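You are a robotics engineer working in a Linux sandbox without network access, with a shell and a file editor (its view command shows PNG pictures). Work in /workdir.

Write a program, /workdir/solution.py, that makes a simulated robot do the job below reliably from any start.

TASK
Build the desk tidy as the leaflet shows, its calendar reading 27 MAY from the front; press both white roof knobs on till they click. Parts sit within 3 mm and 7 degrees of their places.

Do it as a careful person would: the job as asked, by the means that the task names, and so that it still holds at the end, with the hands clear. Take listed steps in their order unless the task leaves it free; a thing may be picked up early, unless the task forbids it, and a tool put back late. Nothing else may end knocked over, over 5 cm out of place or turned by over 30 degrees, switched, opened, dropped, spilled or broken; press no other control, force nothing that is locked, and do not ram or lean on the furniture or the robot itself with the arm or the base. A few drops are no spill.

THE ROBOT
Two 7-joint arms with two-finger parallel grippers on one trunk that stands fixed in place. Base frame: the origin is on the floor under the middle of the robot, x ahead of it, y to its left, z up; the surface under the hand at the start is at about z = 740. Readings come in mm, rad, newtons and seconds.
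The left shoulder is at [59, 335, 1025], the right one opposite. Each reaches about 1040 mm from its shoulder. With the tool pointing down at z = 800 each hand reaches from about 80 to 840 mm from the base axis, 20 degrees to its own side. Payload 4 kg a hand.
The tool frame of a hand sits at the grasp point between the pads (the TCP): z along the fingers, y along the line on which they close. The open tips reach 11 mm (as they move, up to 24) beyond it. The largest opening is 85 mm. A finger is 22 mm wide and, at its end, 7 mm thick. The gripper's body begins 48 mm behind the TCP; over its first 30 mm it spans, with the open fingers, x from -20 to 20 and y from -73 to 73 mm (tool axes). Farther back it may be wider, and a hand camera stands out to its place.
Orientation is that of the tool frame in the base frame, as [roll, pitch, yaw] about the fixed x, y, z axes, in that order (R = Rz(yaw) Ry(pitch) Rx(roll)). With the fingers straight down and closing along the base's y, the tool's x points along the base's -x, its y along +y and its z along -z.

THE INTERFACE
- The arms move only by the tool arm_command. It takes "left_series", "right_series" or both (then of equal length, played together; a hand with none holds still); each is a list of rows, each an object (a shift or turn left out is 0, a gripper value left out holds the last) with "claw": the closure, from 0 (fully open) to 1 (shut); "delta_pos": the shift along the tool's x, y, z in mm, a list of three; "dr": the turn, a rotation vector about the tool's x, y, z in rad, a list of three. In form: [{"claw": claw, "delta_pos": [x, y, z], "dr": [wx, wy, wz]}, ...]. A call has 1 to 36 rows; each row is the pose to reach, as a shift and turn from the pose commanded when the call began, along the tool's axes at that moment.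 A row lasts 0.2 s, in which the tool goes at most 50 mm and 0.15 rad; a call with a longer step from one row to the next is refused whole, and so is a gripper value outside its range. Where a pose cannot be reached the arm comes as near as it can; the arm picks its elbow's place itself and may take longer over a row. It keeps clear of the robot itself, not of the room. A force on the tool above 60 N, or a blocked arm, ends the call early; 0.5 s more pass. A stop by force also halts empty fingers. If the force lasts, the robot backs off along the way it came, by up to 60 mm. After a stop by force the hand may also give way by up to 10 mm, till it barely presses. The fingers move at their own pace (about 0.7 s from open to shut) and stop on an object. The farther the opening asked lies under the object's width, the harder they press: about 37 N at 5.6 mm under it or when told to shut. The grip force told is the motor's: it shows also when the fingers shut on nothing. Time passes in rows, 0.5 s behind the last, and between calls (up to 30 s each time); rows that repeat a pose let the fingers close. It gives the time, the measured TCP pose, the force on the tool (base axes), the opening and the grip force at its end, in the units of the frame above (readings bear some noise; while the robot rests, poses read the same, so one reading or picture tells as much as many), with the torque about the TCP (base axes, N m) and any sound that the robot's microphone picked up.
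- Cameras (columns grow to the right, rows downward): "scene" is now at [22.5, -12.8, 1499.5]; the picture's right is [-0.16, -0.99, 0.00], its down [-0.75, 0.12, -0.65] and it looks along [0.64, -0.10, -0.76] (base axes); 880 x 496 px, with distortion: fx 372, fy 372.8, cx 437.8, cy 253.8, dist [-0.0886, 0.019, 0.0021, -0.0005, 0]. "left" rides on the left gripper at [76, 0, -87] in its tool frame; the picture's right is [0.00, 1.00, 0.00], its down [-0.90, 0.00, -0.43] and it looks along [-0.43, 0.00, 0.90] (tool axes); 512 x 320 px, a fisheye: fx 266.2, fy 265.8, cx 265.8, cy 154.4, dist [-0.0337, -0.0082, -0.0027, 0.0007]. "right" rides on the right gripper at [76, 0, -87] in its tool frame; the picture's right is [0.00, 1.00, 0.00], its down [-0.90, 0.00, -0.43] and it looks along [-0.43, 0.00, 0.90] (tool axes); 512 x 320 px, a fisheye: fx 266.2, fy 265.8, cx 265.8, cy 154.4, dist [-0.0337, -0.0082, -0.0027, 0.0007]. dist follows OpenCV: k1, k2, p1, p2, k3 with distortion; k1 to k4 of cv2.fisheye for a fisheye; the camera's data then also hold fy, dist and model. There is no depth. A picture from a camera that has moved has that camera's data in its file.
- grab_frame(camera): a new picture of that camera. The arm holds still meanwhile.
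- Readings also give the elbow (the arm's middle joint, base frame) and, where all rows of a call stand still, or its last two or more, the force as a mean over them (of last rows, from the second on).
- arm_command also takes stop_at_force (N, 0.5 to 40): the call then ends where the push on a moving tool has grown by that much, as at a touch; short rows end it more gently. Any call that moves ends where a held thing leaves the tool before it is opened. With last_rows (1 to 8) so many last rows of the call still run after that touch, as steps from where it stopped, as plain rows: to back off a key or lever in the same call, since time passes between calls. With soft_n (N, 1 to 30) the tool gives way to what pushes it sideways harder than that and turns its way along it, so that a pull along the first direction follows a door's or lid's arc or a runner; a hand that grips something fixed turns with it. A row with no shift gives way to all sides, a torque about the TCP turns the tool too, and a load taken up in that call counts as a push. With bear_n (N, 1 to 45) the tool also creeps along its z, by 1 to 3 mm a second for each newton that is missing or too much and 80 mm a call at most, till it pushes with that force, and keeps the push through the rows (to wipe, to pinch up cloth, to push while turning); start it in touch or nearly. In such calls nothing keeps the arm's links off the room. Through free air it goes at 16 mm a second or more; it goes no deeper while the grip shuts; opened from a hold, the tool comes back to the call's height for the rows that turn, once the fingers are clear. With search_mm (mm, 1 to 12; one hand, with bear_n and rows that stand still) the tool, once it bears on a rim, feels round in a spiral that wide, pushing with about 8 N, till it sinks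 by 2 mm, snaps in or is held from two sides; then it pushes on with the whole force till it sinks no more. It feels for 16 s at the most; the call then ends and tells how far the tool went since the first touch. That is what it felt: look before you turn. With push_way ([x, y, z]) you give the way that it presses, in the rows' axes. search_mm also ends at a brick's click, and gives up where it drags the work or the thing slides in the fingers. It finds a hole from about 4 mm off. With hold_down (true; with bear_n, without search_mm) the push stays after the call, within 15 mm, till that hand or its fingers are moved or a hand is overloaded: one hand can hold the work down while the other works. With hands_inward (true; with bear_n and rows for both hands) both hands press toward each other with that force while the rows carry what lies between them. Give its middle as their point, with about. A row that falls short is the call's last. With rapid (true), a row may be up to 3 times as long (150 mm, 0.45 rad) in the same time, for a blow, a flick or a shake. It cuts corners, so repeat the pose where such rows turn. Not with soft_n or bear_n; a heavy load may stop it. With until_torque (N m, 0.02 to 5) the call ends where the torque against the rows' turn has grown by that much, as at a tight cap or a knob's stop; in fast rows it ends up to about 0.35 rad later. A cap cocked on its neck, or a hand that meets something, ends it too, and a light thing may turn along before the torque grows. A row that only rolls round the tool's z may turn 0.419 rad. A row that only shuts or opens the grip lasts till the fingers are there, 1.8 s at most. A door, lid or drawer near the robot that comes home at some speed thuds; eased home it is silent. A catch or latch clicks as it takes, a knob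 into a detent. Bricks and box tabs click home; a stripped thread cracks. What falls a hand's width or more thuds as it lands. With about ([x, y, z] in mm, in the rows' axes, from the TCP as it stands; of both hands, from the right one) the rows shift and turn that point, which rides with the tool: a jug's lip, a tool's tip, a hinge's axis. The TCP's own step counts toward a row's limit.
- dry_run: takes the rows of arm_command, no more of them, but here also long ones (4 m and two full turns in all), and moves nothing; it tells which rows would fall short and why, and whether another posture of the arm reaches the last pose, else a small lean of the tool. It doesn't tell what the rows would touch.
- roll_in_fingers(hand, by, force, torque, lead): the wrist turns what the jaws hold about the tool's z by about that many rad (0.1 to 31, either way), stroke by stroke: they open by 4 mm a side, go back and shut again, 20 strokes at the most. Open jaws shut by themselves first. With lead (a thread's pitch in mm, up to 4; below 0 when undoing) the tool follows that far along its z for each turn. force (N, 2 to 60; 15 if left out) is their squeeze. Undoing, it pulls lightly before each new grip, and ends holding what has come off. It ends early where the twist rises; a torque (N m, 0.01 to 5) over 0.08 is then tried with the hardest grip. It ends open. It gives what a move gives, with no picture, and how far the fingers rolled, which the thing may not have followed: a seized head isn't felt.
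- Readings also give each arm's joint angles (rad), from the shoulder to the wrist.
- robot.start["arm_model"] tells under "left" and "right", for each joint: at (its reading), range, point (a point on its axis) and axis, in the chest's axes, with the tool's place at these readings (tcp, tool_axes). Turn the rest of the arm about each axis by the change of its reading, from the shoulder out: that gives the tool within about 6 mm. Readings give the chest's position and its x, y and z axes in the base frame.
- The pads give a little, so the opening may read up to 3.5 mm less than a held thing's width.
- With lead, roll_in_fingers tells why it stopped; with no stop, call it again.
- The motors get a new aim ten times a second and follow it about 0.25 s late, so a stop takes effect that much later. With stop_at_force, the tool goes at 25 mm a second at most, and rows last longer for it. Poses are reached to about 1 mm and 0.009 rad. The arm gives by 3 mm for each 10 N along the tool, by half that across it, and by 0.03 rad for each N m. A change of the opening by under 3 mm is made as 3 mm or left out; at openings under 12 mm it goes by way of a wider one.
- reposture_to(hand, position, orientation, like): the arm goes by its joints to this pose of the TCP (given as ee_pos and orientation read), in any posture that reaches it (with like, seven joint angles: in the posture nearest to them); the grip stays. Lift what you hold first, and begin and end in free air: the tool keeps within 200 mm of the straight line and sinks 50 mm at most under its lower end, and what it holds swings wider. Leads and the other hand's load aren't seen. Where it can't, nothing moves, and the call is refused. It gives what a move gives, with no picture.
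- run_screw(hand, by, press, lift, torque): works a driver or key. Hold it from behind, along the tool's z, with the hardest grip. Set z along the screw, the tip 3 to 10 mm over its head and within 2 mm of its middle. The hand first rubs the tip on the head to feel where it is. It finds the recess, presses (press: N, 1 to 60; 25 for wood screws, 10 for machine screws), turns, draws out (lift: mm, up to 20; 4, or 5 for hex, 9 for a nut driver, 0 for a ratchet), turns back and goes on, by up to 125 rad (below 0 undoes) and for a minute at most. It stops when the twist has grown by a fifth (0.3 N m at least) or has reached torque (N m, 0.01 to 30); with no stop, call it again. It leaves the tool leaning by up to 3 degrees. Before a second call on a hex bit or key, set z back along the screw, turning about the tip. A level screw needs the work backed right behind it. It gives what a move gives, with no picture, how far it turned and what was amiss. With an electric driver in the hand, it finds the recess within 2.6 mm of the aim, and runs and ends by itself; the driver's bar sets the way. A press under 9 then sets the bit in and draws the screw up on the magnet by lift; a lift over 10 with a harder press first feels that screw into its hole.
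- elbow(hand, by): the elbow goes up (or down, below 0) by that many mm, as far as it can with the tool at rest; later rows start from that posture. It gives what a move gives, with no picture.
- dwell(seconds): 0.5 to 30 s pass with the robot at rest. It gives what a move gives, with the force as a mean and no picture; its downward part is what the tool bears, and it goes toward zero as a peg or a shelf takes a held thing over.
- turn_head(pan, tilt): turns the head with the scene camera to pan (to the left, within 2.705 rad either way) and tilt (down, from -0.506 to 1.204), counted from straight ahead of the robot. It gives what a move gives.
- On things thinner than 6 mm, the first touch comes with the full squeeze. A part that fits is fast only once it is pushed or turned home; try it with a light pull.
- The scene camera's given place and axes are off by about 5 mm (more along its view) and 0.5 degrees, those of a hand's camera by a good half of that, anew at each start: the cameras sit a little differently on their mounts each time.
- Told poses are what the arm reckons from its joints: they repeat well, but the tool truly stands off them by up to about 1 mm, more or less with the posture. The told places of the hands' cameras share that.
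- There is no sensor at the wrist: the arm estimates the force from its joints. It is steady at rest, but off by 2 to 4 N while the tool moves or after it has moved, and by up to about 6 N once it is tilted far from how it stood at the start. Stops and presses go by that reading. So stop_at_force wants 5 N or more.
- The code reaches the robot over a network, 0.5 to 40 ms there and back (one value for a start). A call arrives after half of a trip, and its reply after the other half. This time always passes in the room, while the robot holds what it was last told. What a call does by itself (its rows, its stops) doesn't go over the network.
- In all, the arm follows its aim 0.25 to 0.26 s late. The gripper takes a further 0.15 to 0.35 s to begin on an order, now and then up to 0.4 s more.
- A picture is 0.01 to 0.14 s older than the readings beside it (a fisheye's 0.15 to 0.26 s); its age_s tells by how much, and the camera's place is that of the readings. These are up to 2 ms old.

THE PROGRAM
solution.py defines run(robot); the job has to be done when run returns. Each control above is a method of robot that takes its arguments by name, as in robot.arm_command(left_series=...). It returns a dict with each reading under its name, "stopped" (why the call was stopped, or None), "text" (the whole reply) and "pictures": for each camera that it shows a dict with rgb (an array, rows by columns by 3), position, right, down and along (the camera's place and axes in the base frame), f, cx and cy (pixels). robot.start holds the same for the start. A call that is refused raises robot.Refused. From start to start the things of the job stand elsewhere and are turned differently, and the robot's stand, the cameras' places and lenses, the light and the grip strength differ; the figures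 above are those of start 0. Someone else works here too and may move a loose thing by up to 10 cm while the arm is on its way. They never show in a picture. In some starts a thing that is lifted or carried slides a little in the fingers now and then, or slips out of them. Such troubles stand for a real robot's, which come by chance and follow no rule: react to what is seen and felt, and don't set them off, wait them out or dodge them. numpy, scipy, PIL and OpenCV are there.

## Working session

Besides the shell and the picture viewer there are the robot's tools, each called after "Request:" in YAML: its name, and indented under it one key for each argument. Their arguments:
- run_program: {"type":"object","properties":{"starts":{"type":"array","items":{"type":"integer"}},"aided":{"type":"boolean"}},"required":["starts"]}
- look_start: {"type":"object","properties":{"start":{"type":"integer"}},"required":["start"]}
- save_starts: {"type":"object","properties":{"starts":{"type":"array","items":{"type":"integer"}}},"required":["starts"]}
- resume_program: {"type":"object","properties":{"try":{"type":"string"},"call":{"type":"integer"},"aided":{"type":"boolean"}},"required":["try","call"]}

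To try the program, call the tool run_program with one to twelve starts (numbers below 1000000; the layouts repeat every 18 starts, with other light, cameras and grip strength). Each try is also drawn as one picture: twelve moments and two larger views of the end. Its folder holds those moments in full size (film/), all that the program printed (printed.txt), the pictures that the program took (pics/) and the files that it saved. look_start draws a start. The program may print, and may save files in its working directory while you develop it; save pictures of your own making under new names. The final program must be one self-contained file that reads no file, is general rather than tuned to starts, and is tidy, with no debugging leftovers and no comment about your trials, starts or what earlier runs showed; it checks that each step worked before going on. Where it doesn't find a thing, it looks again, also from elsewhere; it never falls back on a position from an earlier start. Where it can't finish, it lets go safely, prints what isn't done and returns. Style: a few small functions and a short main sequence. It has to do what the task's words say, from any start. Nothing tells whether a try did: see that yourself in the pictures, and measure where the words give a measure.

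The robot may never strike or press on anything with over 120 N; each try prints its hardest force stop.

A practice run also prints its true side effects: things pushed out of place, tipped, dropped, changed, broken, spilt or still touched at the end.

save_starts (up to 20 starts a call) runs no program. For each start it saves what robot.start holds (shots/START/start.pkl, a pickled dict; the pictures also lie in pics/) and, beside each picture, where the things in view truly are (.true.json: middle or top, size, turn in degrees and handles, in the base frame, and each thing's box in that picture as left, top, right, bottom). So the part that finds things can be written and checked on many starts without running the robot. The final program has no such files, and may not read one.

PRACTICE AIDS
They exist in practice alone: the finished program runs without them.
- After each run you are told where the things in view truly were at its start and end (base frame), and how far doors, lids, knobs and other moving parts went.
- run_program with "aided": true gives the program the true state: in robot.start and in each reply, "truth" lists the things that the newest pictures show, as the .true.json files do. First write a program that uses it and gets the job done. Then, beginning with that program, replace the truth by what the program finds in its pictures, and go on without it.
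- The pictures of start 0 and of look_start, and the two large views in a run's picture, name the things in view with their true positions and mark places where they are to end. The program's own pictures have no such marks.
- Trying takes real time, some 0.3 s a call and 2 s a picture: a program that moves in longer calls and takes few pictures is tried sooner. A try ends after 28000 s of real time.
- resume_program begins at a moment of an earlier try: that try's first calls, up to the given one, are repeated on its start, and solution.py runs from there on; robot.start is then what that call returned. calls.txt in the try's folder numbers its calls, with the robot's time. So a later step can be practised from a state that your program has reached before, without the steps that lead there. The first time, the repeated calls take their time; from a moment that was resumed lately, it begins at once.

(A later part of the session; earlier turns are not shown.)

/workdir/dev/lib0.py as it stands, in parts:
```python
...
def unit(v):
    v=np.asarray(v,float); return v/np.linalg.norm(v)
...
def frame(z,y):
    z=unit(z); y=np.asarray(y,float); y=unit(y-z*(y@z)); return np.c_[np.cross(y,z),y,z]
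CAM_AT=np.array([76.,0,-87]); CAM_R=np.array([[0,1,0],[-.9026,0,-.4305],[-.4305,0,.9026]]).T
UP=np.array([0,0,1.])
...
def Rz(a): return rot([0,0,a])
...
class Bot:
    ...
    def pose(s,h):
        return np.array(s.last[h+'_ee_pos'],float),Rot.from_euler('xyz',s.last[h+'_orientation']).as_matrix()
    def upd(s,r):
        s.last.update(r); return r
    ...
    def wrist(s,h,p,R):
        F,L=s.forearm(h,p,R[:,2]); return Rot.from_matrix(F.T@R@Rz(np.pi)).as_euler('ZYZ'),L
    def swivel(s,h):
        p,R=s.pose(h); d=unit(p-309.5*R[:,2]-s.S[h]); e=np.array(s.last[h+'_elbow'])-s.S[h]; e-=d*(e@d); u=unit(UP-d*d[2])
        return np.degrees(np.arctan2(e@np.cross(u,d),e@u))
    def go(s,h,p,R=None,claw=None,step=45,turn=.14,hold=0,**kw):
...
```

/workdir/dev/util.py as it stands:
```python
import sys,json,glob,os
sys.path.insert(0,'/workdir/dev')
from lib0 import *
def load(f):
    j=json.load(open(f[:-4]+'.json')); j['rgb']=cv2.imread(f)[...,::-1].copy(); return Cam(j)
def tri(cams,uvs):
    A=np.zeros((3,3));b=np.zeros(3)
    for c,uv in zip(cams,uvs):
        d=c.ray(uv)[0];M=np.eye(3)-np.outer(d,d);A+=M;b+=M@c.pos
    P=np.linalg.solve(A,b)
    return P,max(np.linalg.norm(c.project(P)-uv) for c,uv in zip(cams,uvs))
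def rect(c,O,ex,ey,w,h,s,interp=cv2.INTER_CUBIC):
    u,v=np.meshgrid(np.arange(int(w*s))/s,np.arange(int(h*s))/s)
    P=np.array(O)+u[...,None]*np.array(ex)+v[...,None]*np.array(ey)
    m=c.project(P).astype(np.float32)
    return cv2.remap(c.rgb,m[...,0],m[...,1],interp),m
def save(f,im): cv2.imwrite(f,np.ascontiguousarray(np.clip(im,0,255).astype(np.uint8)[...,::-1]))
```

Request:
run_program:
  starts: [1]
  aided: true

```text
start 1: the program ran to its end; ended at 169 s after 115 calls; force stops 0; side effects: none; picture: runs/006_start1/film.png
truly, at the start (base frame, mm): desk tidy base middle [472.0, -4.0, 746.0], turned 5.0 degrees; tidy back wall middle [668.0, -60.0, 783.0], turned -87.0 degrees; tall inner wall middle [601.0, 281.0, 798.0], turned -91.0 degrees; tall inner wall middle [599.0, 155.0, 798.0], turned -91.0 degrees; end wall middle [603.0, 372.0, 783.0], turned -91.0 degrees; end wall middle [601.0, 240.0, 783.0], turned -91.0 degrees; front panel middle [511.0, 343.0, 779.0], turned 89.0 degrees; front panel middle [509.0, 243.0, 779.0], turned -91.0 degrees; pen divider middle [600.0, 196.0, 779.0], turned -91.0 degrees; pen divider middle [602.0, 328.0, 779.0], turned -91.0 degrees; little drawer middle [752.0, -423.0, 756.0], turned -97.0 degrees; calendar shelf middle [323.0, -364.0, 757.0], turned -10.0 degrees; green month bar middle [544.0, -146.0, 746.0], turned 51.0 degrees; blue month bar middle [439.0, -180.0, 746.0], turned -75.0 degrees; white month bar middle [859.0, -222.0, 746.0], turned 101.0 degrees; pink date cube middle [655.0, -575.0, 758.0], turned -48.0 degrees
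truly, at the end (base frame, mm): desk tidy base middle [472.0, -4.0, 746.0], turned 5.0 degrees; tidy back wall middle [673.0, -60.0, 784.0], turned -87.0 degrees; tall inner wall middle [601.0, 281.0, 798.0], turned -91.0 degrees; tall inner wall middle [599.0, 154.0, 798.0], turned -91.0 degrees; end wall middle [603.0, 372.0, 783.0], turned -92.0 degrees; end wall middle [601.0, 240.0, 783.0], turned -91.0 degrees; front panel middle [511.0, 343.0, 779.0], turned 89.0 degrees; front panel middle [509.0, 243.0, 779.0], turned -91.0 degrees; pen divider middle [600.0, 196.0, 779.0], turned -91.0 degrees; pen divider middle [602.0, 328.0, 779.0], turned -91.0 degrees; little drawer middle [752.0, -423.0, 756.0], turned -97.0 degrees; calendar shelf middle [323.0, -364.0, 757.0], turned -10.0 degrees; green month bar middle [544.0, -146.0, 746.0], turned 51.0 degrees; white month bar middle [859.0, -222.0, 746.0], turned 101.0 degrees; pink date cube middle [655.0, -575.0, 758.0], turned -48.0 degrees; cream date cube middle [513.0, -445.0, 764.0], turned -90.0 degrees
<class 'list'> [{'name': 'desk tidy base', 'centre': [472.0, -4.0, 746.0], 'size': [260.0, 92.0, 13.0], 'yaw': 5.0, 'tilt': 0, 'foot_top_z': [740.0, 753.0]}, {'name': 'tidy back wall', 'centre': [668.0, -60.0, 783.0], 'size': [247.0, 6.0, 78.0], 'yaw': -87.0, 'tilt': 0, 'foot_top_z': [744.0, 822.0]}, {'name': 'tal
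stopped stopped in row 4 (left hand): the force on the tool changed by as much as was as
short left [603. 372. 829.] [ 0.2 -0.6  7.1]
too far left [668. -60. 958.] 761.9516060748215
stopped stopped in row 15 (left hand): the force on the tool changed by as much as was a
short left [668. -60. 828.] [-7.3 19.4 13.7]
too far left [668. -60. 858.] 734.5273810974312
too far left [668. -60. 978.] 766.8946454160797
too far left [668. -60. 978.] 768.5507465353215
too far left [668. -60. 848.] 734.3842658988008
too far left [668. -60. 958.] 761.9516060746381
```

```bash
cd /workdir; ls runs/006_start1; cut -c1-200 runs/006_start1/log.txt | head -20
```

```text
calls.txt
film
film.png
log.txt
pics
printed.txt
solution.py
right [ 400. -300. 1050.] err [-0.6 -0.4  0.4] [ 0.002 -0.002  0.   ] sw -6 q [-0.44, 0.124, -0.586, 1.737, 0.068, 1.3, -0.162] an [-0.    1.3   0.09] F [0.5, 0.1, -0.6] w 85.2
left [ 450.  300. 1050.] err [-0.5 -0.2  0. ] [ 0.002 -0.002  0.003] sw 4 q [-0.073, 0.213, -0.185, 1.609, 0.042, 1.321, -0.12] an [ 0.    1.32 -0.08] F [-0.2, 0.6, -1.7] w 85.2
right [400.   41.2 928.9] err [-0.9 -0.4  0.1] [0.002 0.001 0.002] sw -41 q [-0.195, 1.536, -0.564, 1.941, -1.456, 1.417, -2.908] an [1.74 2.06 2.93] F [-0.6, 3.7, -5.5] w 85.2
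left [612.9 152.  974. ] err [-0.3  0.8  1.2] [ 0.002 -0.003  0.001] sw 9 q [0.223, 0.71, -0.183, 1.063, 0.126, 1.374, -0.372] an [ 0.    1.37 -0.29] F [0.5, 1.7, -0.6] w 22.3
left [612.9 152.  844. ] err [ 0.1 -0.6  0.2] [ 0.002 -0.003  0.001] sw 9 q [0.229, 0.831, -0.162, 1.271, 0.141, 1.049, -0.394] an [ 0.    1.05 -0.29] F [0.0, 0.8, -1.5] w 22.3
left [612.9 152.  844. ] err [ 0.1 -0.4  0.1] [ 0.004 -0.003  0.001] sw 9 q [0.229, 0.831, -0.162, 1.271, 0.143, 1.049, -0.394] an [ 0.    1.05 -0.29] F [0.0, 1.1, -1.6] w 5.9
left [612.9 152.  874. ] err [ 0.2 -0.   0.4] [ 0.002 -0.003  0.001] sw 10 q [0.211, 0.799, -0.195, 1.234, 0.159, 1.121, -0.403] an [ 0.    1.12 -0.29] F [-0.2, 1.0, -2.3] w 5.9
left [612.9 152.  994. ] err [ 0.2 -0.3 -0.9] [ 0.002 -0.003  0.003] sw 10 q [0.22, 0.705, -0.199, 1.018, 0.133, 1.426, -0.377] an [ 0.    1.43 -0.29] F [0.6, 0.7, -1.3] w 5.9
left [400. 100. 990.] err [ 0.8 -1.3 -0.3] [-0.002  0.001 -0.004] sw 7 q [0.398, 0.316, -0.258, 1.681, 0.084, 1.157, -0.674] an [ 0.    1.15 -0.59] F [0.9, 1.3, -1.1] w 5.9
left [400. 100. 990.] err [-0.8  0.3 -0.6] [-0.    -0.003  0.004] sw 10 q [0.284, 0.328, -0.412, 1.686, 0.141, 1.157, 0.061] an [0.   1.15 0.21] F [0.9, 1.3, -1.9] w 5.9
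left [400. 100. 960.] err [-0.5 -0.2 -0.5] [ 0.    -0.002  0.003] sw 15 q [0.18, 0.389, -0.567, 1.74, 0.234, 1.08, 0.742] an [-0.    1.06  0.98] F [-0.7, 1.5, -2.1] w 5.9
left [612.9 152.  994. ] err [ 0.2 -1.2 -0.2] [ 0.001 -0.    -0.002] sw 8 q [0.243, 0.705, -0.15, 1.009, 0.098, 1.433, -0.353] an [ 0.    1.43 -0.29] F [0.9, 1.1, -1.0] w 5.9
left [612.9 152.  864. ] err [-0.3 -0.1  0.4] [ 0.001 -0.003 -0.004] sw 7 q [0.241, 0.805, -0.134, 1.25, 0.112, 1.091, -0.365] an [ 0.    1.09 -0.29] F [-0.4, 0.3, -0.7] w 5.9
left [612.9 152.  845. ] err [-0.  -0.5 -0.2] [ 0.004 -0.    -0.004] sw 7 q [0.244, 0.831, -0.131, 1.265, 0.115, 1.054, -0.37] an [ 0.    1.05 -0.29] F [0.6, 1.5, -0.8] w 5.9
left [612.9 152.  845. ] err [-0.2 -0.9 -0.3] [-0.002  0.    -0.004] sw 7 q [0.241, 0.831, -0.133, 1.267, 0.112, 1.052, -0.367] an [ 0.    1.05 -0.29] F [-0.3, 0.3, -0.2] w 22.0
left [612.9 152.  974. ] err [-0.9 -0.5  0.9] [-0.002 -0.002 -0.004] sw 7 q [0.244, 0.709, -0.138, 1.065, 0.089, 1.372, -0.347] an [ 0.    1.37 -0.29] F [0.6, 0.5, -1.8] w 22.0
left [603. 372. 958.] err [ 0.5 -0.4  0.1] [-0.006  0.    -0.004] sw 6 q [-0.148, 0.632, -0.122, 1.258, 0.07, 1.255, 0.051] an [0.   1.25 0.09] F [-0.2, 0.5, -0.4] w 22.0
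left [603. 372. 828.] err [ 0.   0.  -0.3] [-0.002  0.002 -0.004] sw 7 q [-0.15, 0.78, -0.124, 1.438, 0.108, 0.934, 0.019] an [0.   0.93 0.09] F [1.5, 1.4, 0.1] w 22.0
left [603. 372. 828.] err [ 0.1  0.2 -0.1] [-0.     0.002 -0.004] sw 6 q [-0.15, 0.78, -0.122, 1.438, 0.108, 0.932, 0.017] an [0.   0.93 0.09] F [1.6, 1.7, 0.1] w 5.9
left [603. 372. 858.] err [ 0.3 -0.5 -0.4] [-0.002  0.002 -0.004] sw 7 q [-0.152, 0.738, -0.127, 1.408, 0.101, 1.002, 0.023] an [0.   1.   0.09] F [0.6, 1.2, -1.7] w 5.9
```

```bash
cd /workdir/dev; python - <<'EOF'
from util import *
fs=sorted(glob.glob('../runs/006_start1/pics/*right.png'))[1:]
print([f[-13:-10] for f in fs])
cs=[load(f) for f in fs]
ims=[]
for i in (0,3,6,9):
    im,_=rect(cs[i],[340,100,1030],[1,0,0],[0,0,-1],120,160,4); ims.append(im)
ims2=[]
for i in (1,2,4,10):
    im,_=rect(cs[i],[340,100,1030],[1,0,0],[0,0,-1],120,160,4); ims2.append(im)
save('/tmp/a.png',np.vstack([np.hstack(ims),np.hstack(ims2)])*1.5)
EOF
```

```text
['023', '026', '028', '048', '051', '053', '073', '076', '078', '098', '101', '103', '119', '122', '124', '132', '134', '136']
```

View /tmp/a.png

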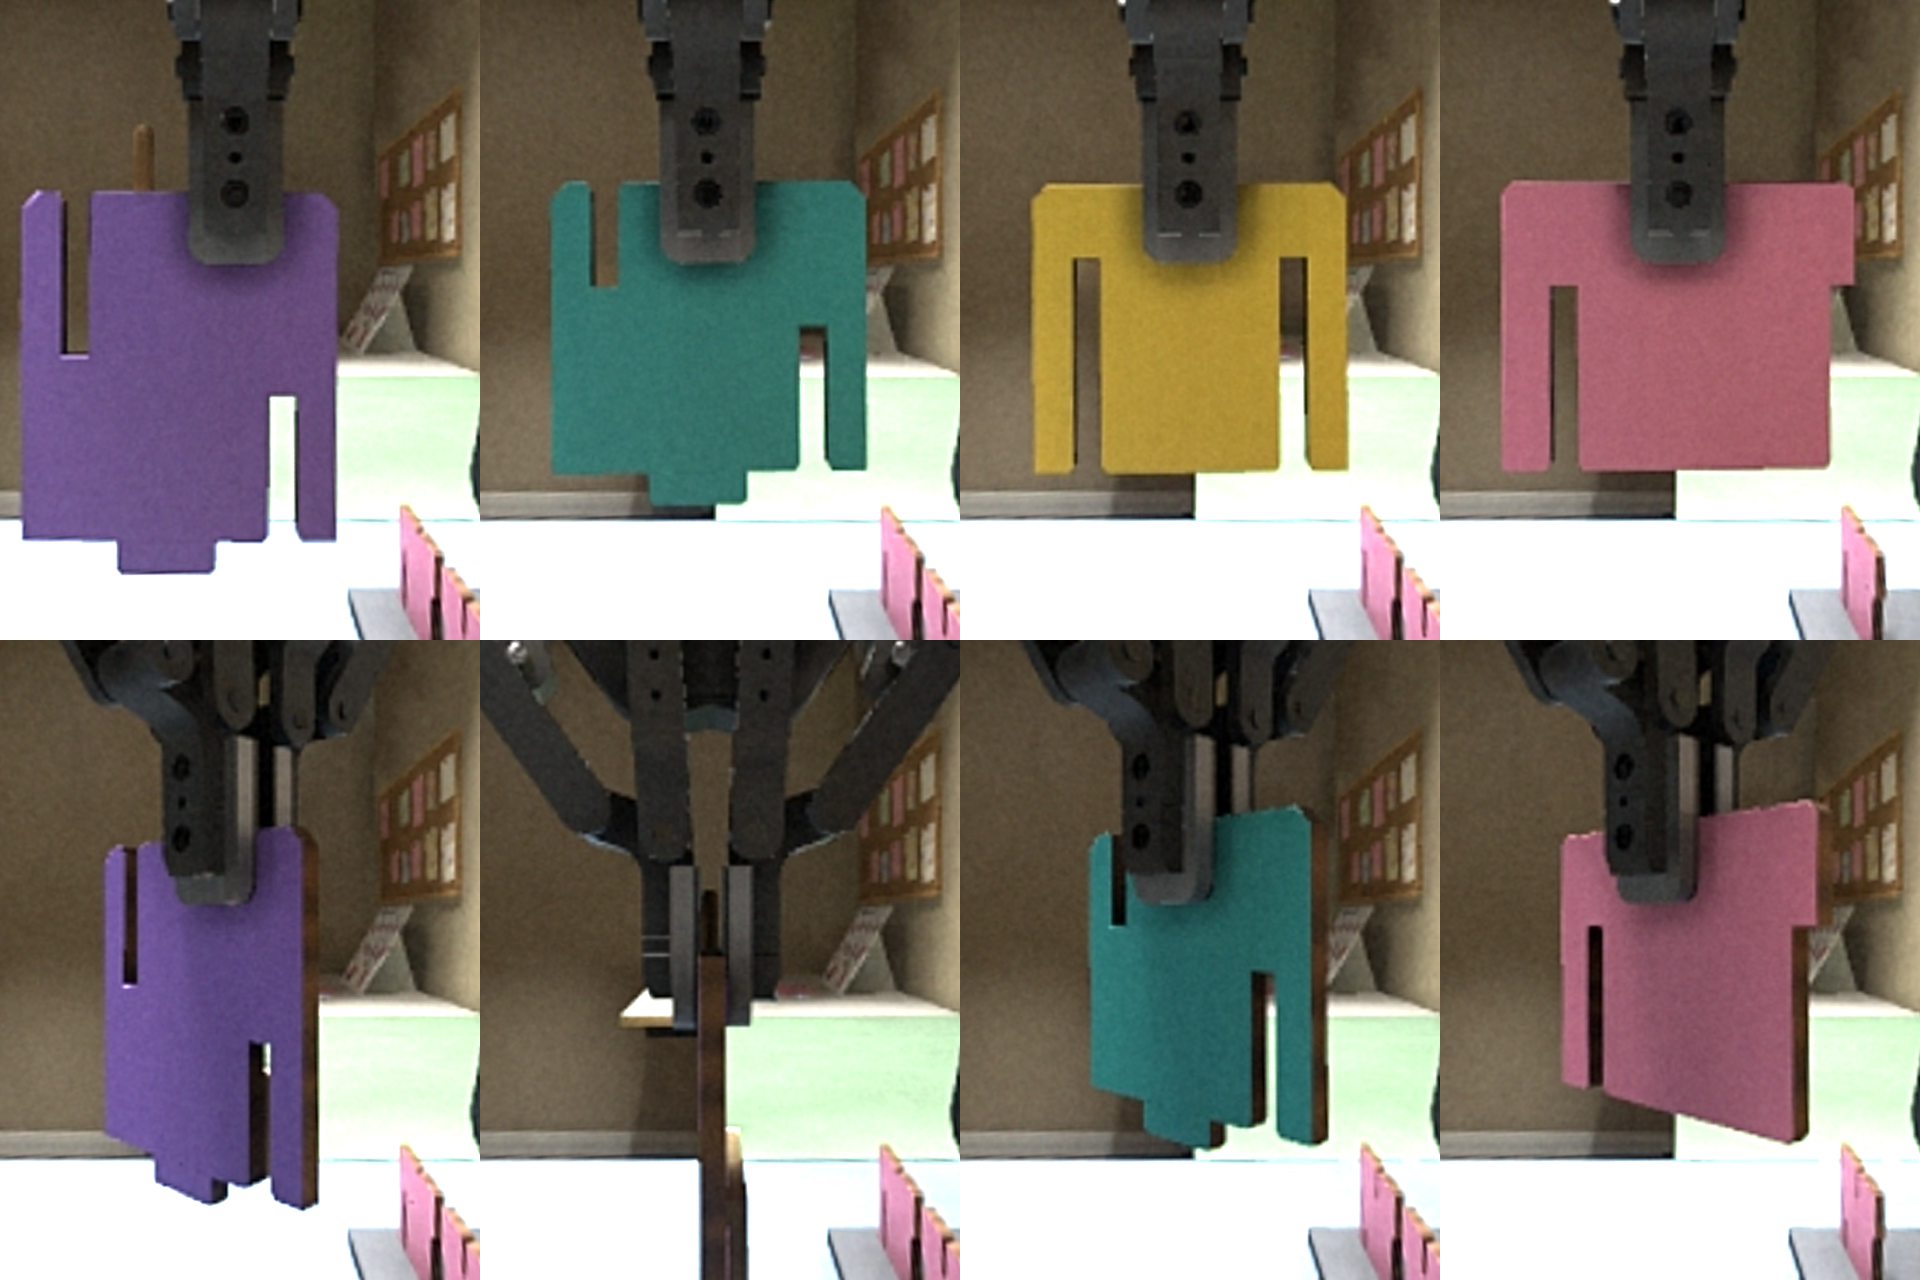

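```bash
cd /workdir/dev; python - <<'EOF'
from util import *
fs=sorted(glob.glob('../runs/005_start4/pics/*t.png'))[2:]
cs=[load(f) for f in fs]
def ax(d): a=np.radians(d); return np.array([np.cos(a),np.sin(a),0]),np.array([-np.sin(a),np.cos(a),0])
ex,ey=ax(-81)
A,_=rect(cs[0],np.array([624,13,753])-140*ex+55*ey,ex,-ey,280,110,5)
ex,ey=ax(-78)
B,_=rect(cs[21],np.array([786,60,830])-140*ex-3*ey,ex,[0,0,-1],280,90,5)
ex,ey=ax(-85)
C,_=rect(cs[4],np.array([458,14,764])-45*ex+45*ey,ex,-ey,90,90,5)
ex,ey=ax(-84)
D,_=rect(cs[25],np.array([658,322,830])-5*ex-3*ey,ex,[0,0,-1],110,90,5)
E,_=rect(cs[24],np.array([646,421,830])-20*ex-3*ey,ex,[0,0,-1],80,90,5)
save('/tmp/a.png',np.vstack([A,B*1.4,np.hstack([C,D*1.5,E*1.5])]))
EOF
```

```text
(no output)
```

View /tmp/a.png

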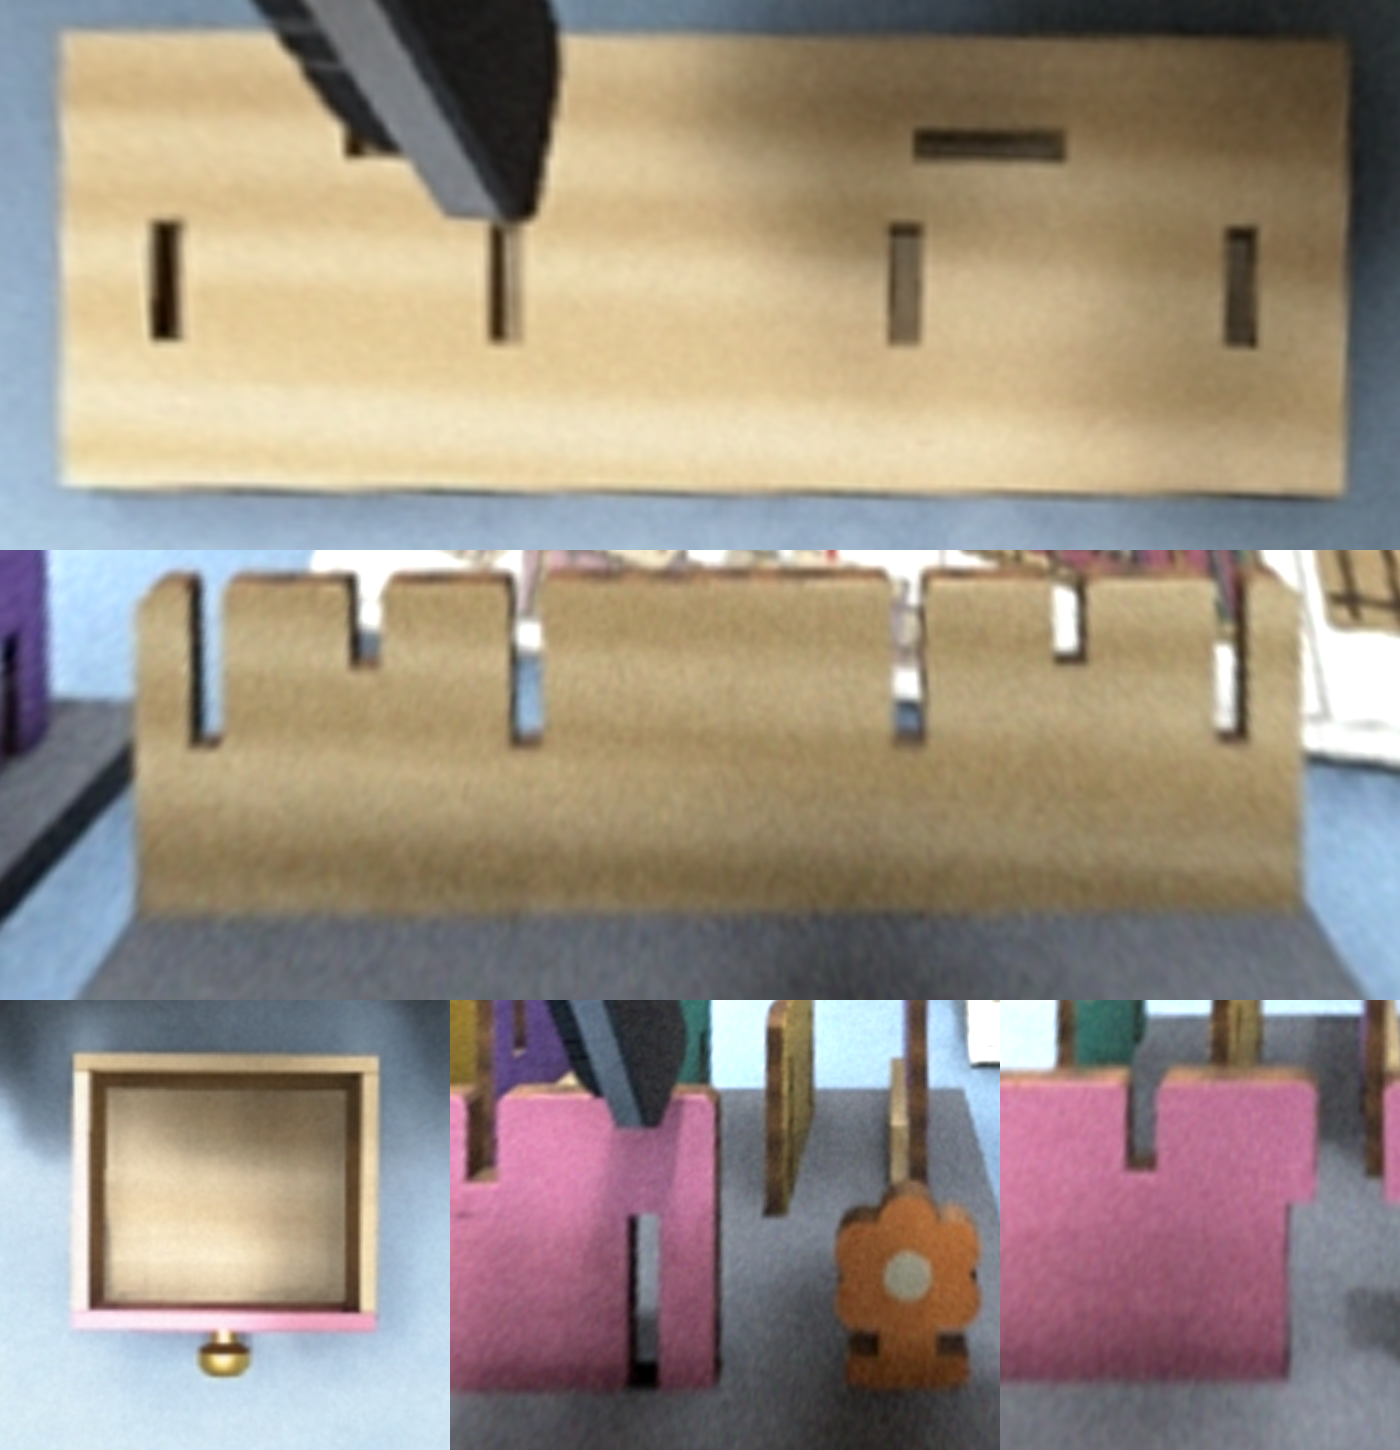

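```bash
cd /workdir/dev; python - <<'EOF'
from util import *
fs=sorted(glob.glob('../runs/006_start1/pics/*left.png'))[1:]
print([f[-12:-9] for f in fs])
ims=[load(fs[i]).rgb for i in (0,2,4,9,14,19)]
save('/tmp/a.png',np.vstack([np.hstack(ims[:3]),np.hstack(ims[3:])]))
EOF
cd /workdir; cat dev/lib0.py > solution.py && cat >> solution.py <<'EOF'
def run(robot):
    b=Bot(robot); t0=time.time()
    def T(s): b.log.write(f"T {s} real {time.time()-t0:.1f} sim {b.last['time_s']}\n")
    b.go('right',[210,-410,1050],frame(-UP,[0,-1,0])); T('a')
    b.go('left',[210,410,1050],frame(-UP,[0,-1,0])); T('b')
    b.upd(robot.turn_head(pan=-0.05,tilt=0.9)); T('head')
    r=b.upd(robot.grab_frame(camera='scene')); T('scene')
    pickle.dump(r['truth'],open('truth.pkl','wb'))
EOF
```

```text
['012', '015', '017', '020', '024', '037', '040', '042', '045', '049', '062', '065', '067', '070', '074', '087', '090', '092', '095', '099', '111', '114', '116', '117', '120']
```

View /tmp/a.png

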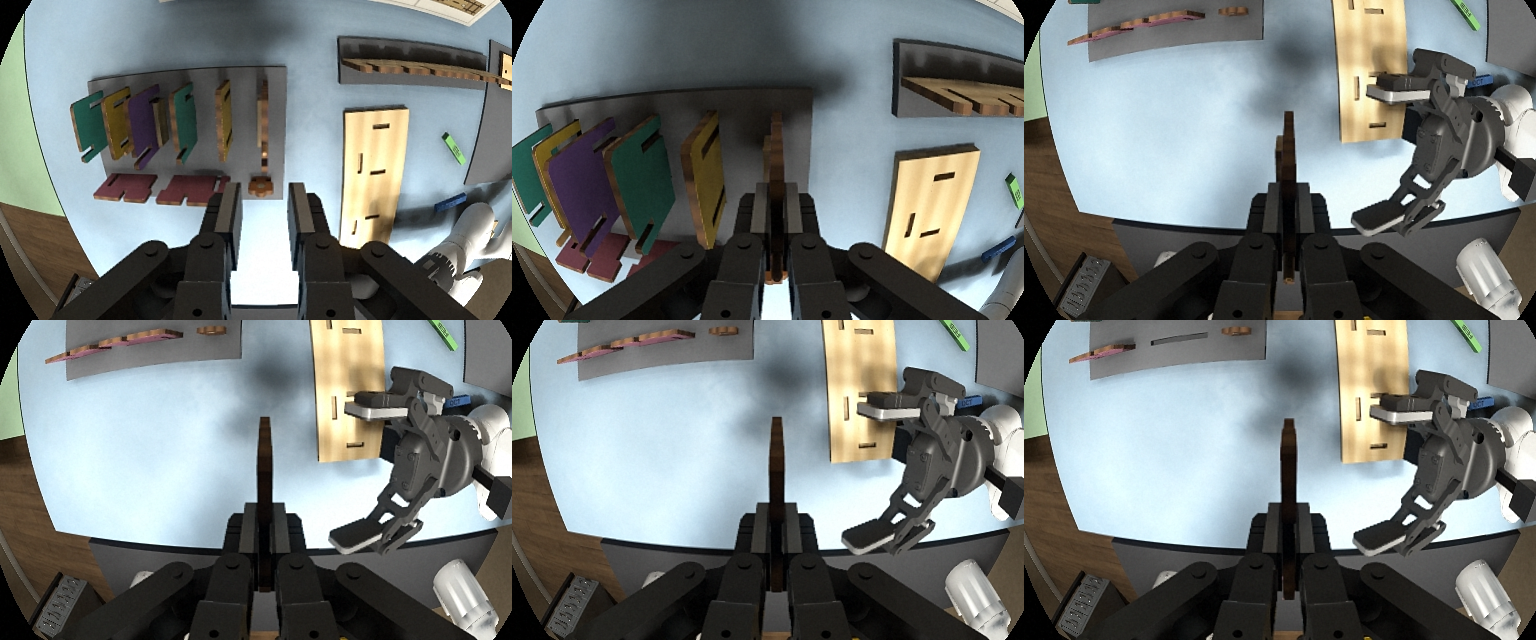

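Request:
run_program:
  starts: [5,6,17]
  aided: true

```text
start 5: the program ran to its end; ended at 12 s after 6 calls; force stops 0; side effects: none; picture: runs/007_start5/film.png
truly, at the start (base frame, mm): desk tidy base middle [540.0, -95.0, 746.0], turned -130.0 degrees; tidy back wall middle [740.0, -86.0, 783.0], turned -88.0 degrees; tall inner wall middle [695.0, 256.0, 798.0], turned -81.0 degrees; tall inner wall middle [715.0, 131.0, 798.0], turned -81.0 degrees; end wall middle [680.0, 345.0, 783.0], turned -81.0 degrees; end wall middle [701.0, 215.0, 783.0], turned -81.0 degrees; front panel middle [594.0, 300.0, 779.0], turned 99.0 degrees; front panel middle [610.0, 201.0, 779.0], turned -81.0 degrees; pen divider middle [709.0, 171.0, 779.0], turned -81.0 degrees; pen divider middle [687.0, 302.0, 779.0], turned -81.0 degrees; little drawer middle [544.0, -582.0, 752.0], turned -173.0 degrees; calendar shelf middle [667.0, -615.0, 757.0], turned 6.0 degrees; green month bar middle [341.0, -507.0, 746.0], turned -85.0 degrees; blue month bar middle [872.0, -293.0, 746.0], turned 180.0 degrees; white month bar middle [870.0, -524.0, 746.0], turned -17.0 degrees; pink date cube middle [409.0, -395.0, 758.0], turned -95.0 degrees
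truly, at the end (base frame, mm): desk tidy base middle [540.0, -95.0, 746.0], turned -130.0 degrees; tidy back wall middle [740.0, -86.0, 783.0], turned -88.0 degrees; tall inner wall middle [695.0, 256.0, 798.0], turned -81.0 degrees; tall inner wall middle [715.0, 131.0, 798.0], turned -81.0 degrees; end wall middle [680.0, 345.0, 783.0], turned -81.0 degrees; end wall middle [701.0, 215.0, 783.0], turned -81.0 degrees; front panel middle [594.0, 300.0, 779.0], turned 99.0 degrees; front panel middle [610.0, 201.0, 779.0], turned -81.0 degrees; pen divider middle [709.0, 171.0, 779.0], turned -81.0 degrees; pen divider middle [687.0, 302.0, 779.0], turned -81.0 degrees; little drawer middle [544.0, -582.0, 752.0], turned -173.0 degrees; calendar shelf middle [667.0, -615.0, 757.0], turned 6.0 degrees; green month bar middle [341.0, -507.0, 746.0], turned -85.0 degrees; blue month bar middle [872.0, -293.0, 746.0], turned 180.0 degrees; white month bar middle [870.0, -524.0, 746.0], turned -17.0 degrees; pink date cube middle [409.0, -395.0, 758.0], turned -95.0 degrees

start 6: the program ran to its end; ended at 12 s after 6 calls; force stops 0; side effects: none; picture: runs/007_start6/film.png
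truly, at the start (base frame, mm): desk tidy base middle [576.0, -10.0, 746.0], turned -167.0 degrees; tidy back wall middle [822.0, 31.0, 783.0], turned -84.0 degrees; tall inner wall middle [720.0, 350.0, 798.0], turned -120.0 degrees; tall inner wall middle [657.0, 240.0, 798.0], turned -120.0 degrees; end wall middle [765.0, 428.0, 783.0], turned -120.0 degrees; end wall middle [700.0, 314.0, 783.0], turned -120.0 degrees; front panel middle [670.0, 448.0, 779.0], turned 60.0 degrees; front panel middle [620.0, 361.0, 779.0], turned -120.0 degrees; pen divider middle [678.0, 276.0, 779.0], turned -120.0 degrees; pen divider middle [743.0, 390.0, 779.0], turned -120.0 degrees; little drawer middle [953.0, -305.0, 752.0], turned 175.0 degrees; calendar shelf middle [831.0, -474.0, 757.0], turned 97.0 degrees; green month bar middle [487.0, -293.0, 746.0], turned -14.0 degrees; blue month bar middle [742.0, 7.0, 746.0], turned -94.0 degrees; white month bar middle [556.0, -471.0, 746.0], turned 170.0 degrees; pink date cube middle [664.0, -184.0, 764.0], turned 108.0 degrees
truly, at the end (base frame, mm): desk tidy base middle [576.0, -10.0, 746.0], turned -167.0 degrees; tidy back wall middle [822.0, 31.0, 783.0], turned -84.0 degrees; tall inner wall middle [720.0, 350.0, 798.0], turned -120.0 degrees; tall inner wall middle [657.0, 240.0, 798.0], turned -120.0 degrees; end wall middle [765.0, 428.0, 783.0], turned -120.0 degrees; end wall middle [700.0, 314.0, 783.0], turned -120.0 degrees; front panel middle [670.0, 448.0, 779.0], turned 60.0 degrees; front panel middle [620.0, 361.0, 779.0], turned -120.0 degrees; pen divider middle [678.0, 276.0, 779.0], turned -120.0 degrees; pen divider middle [743.0, 390.0, 779.0], turned -120.0 degrees; little drawer middle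 [953.0, -305.0, 752.0], turned 175.0 degrees; calendar shelf middle [831.0, -474.0, 757.0], turned 97.0 degrees; green month bar middle [487.0, -293.0, 746.0], turned -14.0 degrees; blue month bar middle [742.0, 7.0, 746.0], turned -94.0 degrees; white month bar middle [556.0, -471.0, 746.0], turned 170.0 degrees; pink date cube middle [664.0, -184.0, 764.0], turned 108.0 degrees

start 17: the program ran to its end; ended at 12 s after 6 calls; force stops 0; side effects: none; picture: runs/007_start17/film.png
truly, at the start (base frame, mm): desk tidy base middle [560.0, -65.0, 746.0], turned 167.0 degrees; tidy back wall middle [783.0, 0.0, 783.0], turned -87.0 degrees; tall inner wall middle [642.0, 312.0, 798.0], turned -100.0 degrees; tall inner wall middle [620.0, 187.0, 798.0], turned -100.0 degrees; end wall middle [659.0, 401.0, 783.0], turned -100.0 degrees; end wall middle [635.0, 271.0, 783.0], turned -100.0 degrees; front panel middle [563.0, 387.0, 779.0], turned 80.0 degrees; front panel middle [545.0, 289.0, 779.0], turned -100.0 degrees; pen divider middle [627.0, 228.0, 779.0], turned -100.0 degrees; pen divider middle [651.0, 358.0, 779.0], turned -100.0 degrees; little drawer middle [824.0, -485.0, 752.0], turned -95.0 degrees; calendar shelf middle [746.0, -364.0, 763.0], turned 31.0 degrees; green month bar middle [575.0, 110.0, 746.0], turned -18.0 degrees; blue month bar middle [433.0, -277.0, 746.0], turned 100.0 degrees; white month bar middle [979.0, -279.0, 746.0], turned -39.0 degrees; pink date cube middle [621.0, -294.0, 764.0], turned 104.0 degrees
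truly, at the end (base frame, mm): desk tidy base middle [560.0, -65.0, 746.0], turned 167.0 degrees; tidy back wall middle [783.0, 0.0, 783.0], turned -87.0 degrees; tall inner wall middle [642.0, 312.0, 798.0], turned -100.0 degrees; tall inner wall middle [620.0, 187.0, 798.0], turned -100.0 degrees; end wall middle [659.0, 401.0, 783.0], turned -100.0 degrees; end wall middle [635.0, 271.0, 783.0], turned -100.0 degrees; front panel middle [563.0, 387.0, 779.0], turned 80.0 degrees; front panel middle [545.0, 289.0, 779.0], turned -100.0 degrees; pen divider middle [627.0, 228.0, 779.0], turned -100.0 degrees; pen divider middle [651.0, 358.0, 779.0], turned -100.0 degrees; little drawer middle [824.0, -485.0, 752.0], turned -95.0 degrees; calendar shelf middle [746.0, -364.0, 763.0], turned 31.0 degrees; green month bar middle [575.0, 110.0, 746.0], turned -18.0 degrees; blue month bar middle [433.0, -277.0, 746.0], turned 100.0 degrees; white month bar middle [979.0, -279.0, 746.0], turned -39.0 degrees; pink date cube middle [621.0, -294.0, 764.0], turned 104.0 degrees
```

```bash
cd /workdir; for d in runs/00[7-9]*; do ls -l --time-style=full-iso $d/log.txt; cut -c1-170 $d/log.txt; done
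```

```text
-rw-r--r-- 1 agent agent 453 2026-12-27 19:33:50.794210635 +0000 runs/007_start17/log.txt
right [ 210. -410. 1050.] err [-0.5  0.4  0.4] [ 0.004 -0.003  0.   ] sw 12 q [-0.984, -0.354, -0.29, 2.098, -0.106, 1.384, 0.73] an [ 0.    1.37 -0.49] F [0.7, -0.2, -2.
T a real 5.3 sim 5.7
left [ 210.  410. 1050.] err [-0.2 -0.1  0.4] [-0.002 -0.004  0.002] sw 0 q [-0.532, -0.337, -0.019, 2.105, -0.009, 1.372, 0.517] an [0.   1.37 0.49] F [-0.1, 0.5, 0.2] w
T b real 11.6 sim 11.3
T head real 13.2 sim 12.3
T scene real 14.6 sim 12.3
-rw-r--r-- 1 agent agent 448 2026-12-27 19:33:48.990210716 +0000 runs/007_start5/log.txt
right [ 210. -410. 1050.] err [-0.5 -0.5 -0.3] [-0.001 -0.003  0.006] sw -45 q [0.766, -0.564, 0.641, 2.126, 0.328, 1.487, -0.225] an [ 0.    1.37 -0.49] F [0.3, 0.2, 0.4
T a real 4.6 sim 5.7
left [ 210.  410. 1050.] err [-1.2  0.  -0.2] [0.001 0.002 0.007] sw 11 q [-0.108, -0.358, 0.241, 2.114, 0.086, 1.379, 0.311] an [0.   1.37 0.49] F [0.0, 0.6, -0.8] w 85.
T b real 10.1 sim 11.3
T head real 11.7 sim 12.4
T scene real 13.2 sim 12.4
-rw-r--r-- 1 agent agent 453 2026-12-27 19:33:51.578210600 +0000 runs/007_start6/log.txt
right [ 210. -410. 1050.] err [-0.1 -0.2  0.2] [-0.     0.002  0.002] sw 15 q [-1.08, -0.361, -0.354, 2.094, -0.124, 1.389, 0.771] an [ 0.    1.37 -0.49] F [-0.3, -1.2, -
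T a real 4.6 sim 5.8
left [ 210.  410. 1050.] err [ 0.   0.2 -0.1] [-0.007  0.002  0.002] sw 2 q [-0.478, -0.332, 0.019, 2.105, 0.002, 1.372, 0.494] an [0.   1.37 0.49] F [1.7, 1.6, -0.7] w 8
T b real 10.8 sim 11.4
T head real 12.4 sim 12.5
T scene real 13.7 sim 12.5
```

```bash
cd /workdir; cat dev/lib0.py > solution.py && cat >> solution.py <<'EOF'
def run(robot):
    b=Bot(robot); D={}
    def fix(h):
        s=b.swivel(h)
        if abs(s)>20:
            t=b.last['time_s']; b.upd(robot.elbow(hand=h,by=300)); b.log.write(f"elbow {s:.0f} -> {b.swivel(h):.0f} dt {b.last['time_s']-t:.1f} {np.round(b.pose(h)[0]-b.cmd[h][0],1)}\n")
    def park(h):
        p=b.cmd[h][0]
        if p[2]<900: b.go(h,p+[-30,0,60])
        b.go(h,[210,410 if h=='left' else -410,1050],frame(-UP,[0,-1,0])); fix(h)
    def shot(h,k):
        r=b.upd(robot.grab_frame(camera=h)); p=dict(r['pictures'][h]); p['tool']=b.pose('left' if h=='scene' else h); p['truth']=r['truth']; D.setdefault(k,[]).append(p)
    def out(h,P):
        d=np.array(P,float)-b.S[h]; d[2]=0; return unit(d),np.linalg.norm(d)
    def look(h,P,k,tilt=25,spin=0,d=200):
        u,r=out(h,P)
        while True:
            t=np.radians(tilt); R=frame(u*np.sin(t)-UP*np.cos(t),np.cross(u,UP))@Rz(spin)
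            p=np.array(P)-d*(R@CAM_R[:,2])-R@CAM_AT
            if b.wrist(h,p,R)[1]<715: break
            tilt+=3
        b.go(h,p,R); fix(h); shot(h,k)
    park('right'); park('left')
    b.upd(robot.turn_head(pan=-0.05,tilt=0.9)); shot('scene','scene')
    th={}
    for t in D['scene'][0]['truth']: th.setdefault(t['name'],[]).append(t)
    c=np.array(th['desk tidy base'][0]['centre'])
    for h in ('left','right'):
        u,r=out(h,c); p=b.S[h]+u*min(r,620); p[2]=890
        b.go(h,p+[0,0,30],frame(-UP,np.cross(u,UP))); fix(h)
        for a in (-2.2,-.75,.75,2.2):
            b.go(h,p,frame(-UP,np.cross(u,UP))@Rz(a)); shot(h,'cal'+h)
        look(h,c,'cal'+h,tilt=40,d=240)
        if h=='left':
            look(h,th['tidy back wall'][0]['centre'],'back',tilt=45,d=240)
            m=np.mean([t['centre'] for t in th['pen divider']+th['front panel']],0)
            look(h,m,'rack',tilt=25,d=260); look(h,m,'rack',tilt=55,d=260)
        else:
            for n in ('little drawer','calendar shelf','green month bar','blue month bar','white month bar','pink date cube'):
                if n in th:
                    P=th[n][0]['centre']; look(h,P,n,tilt=30,d=210)
        park(h)
    for v in D.values():
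        for p in v: p['rgb']=cv2.imencode('.png',p['rgb'])[1].tobytes()
    pickle.dump(D,open('data.pkl','wb'))
EOF
```

```text
(no output)
```

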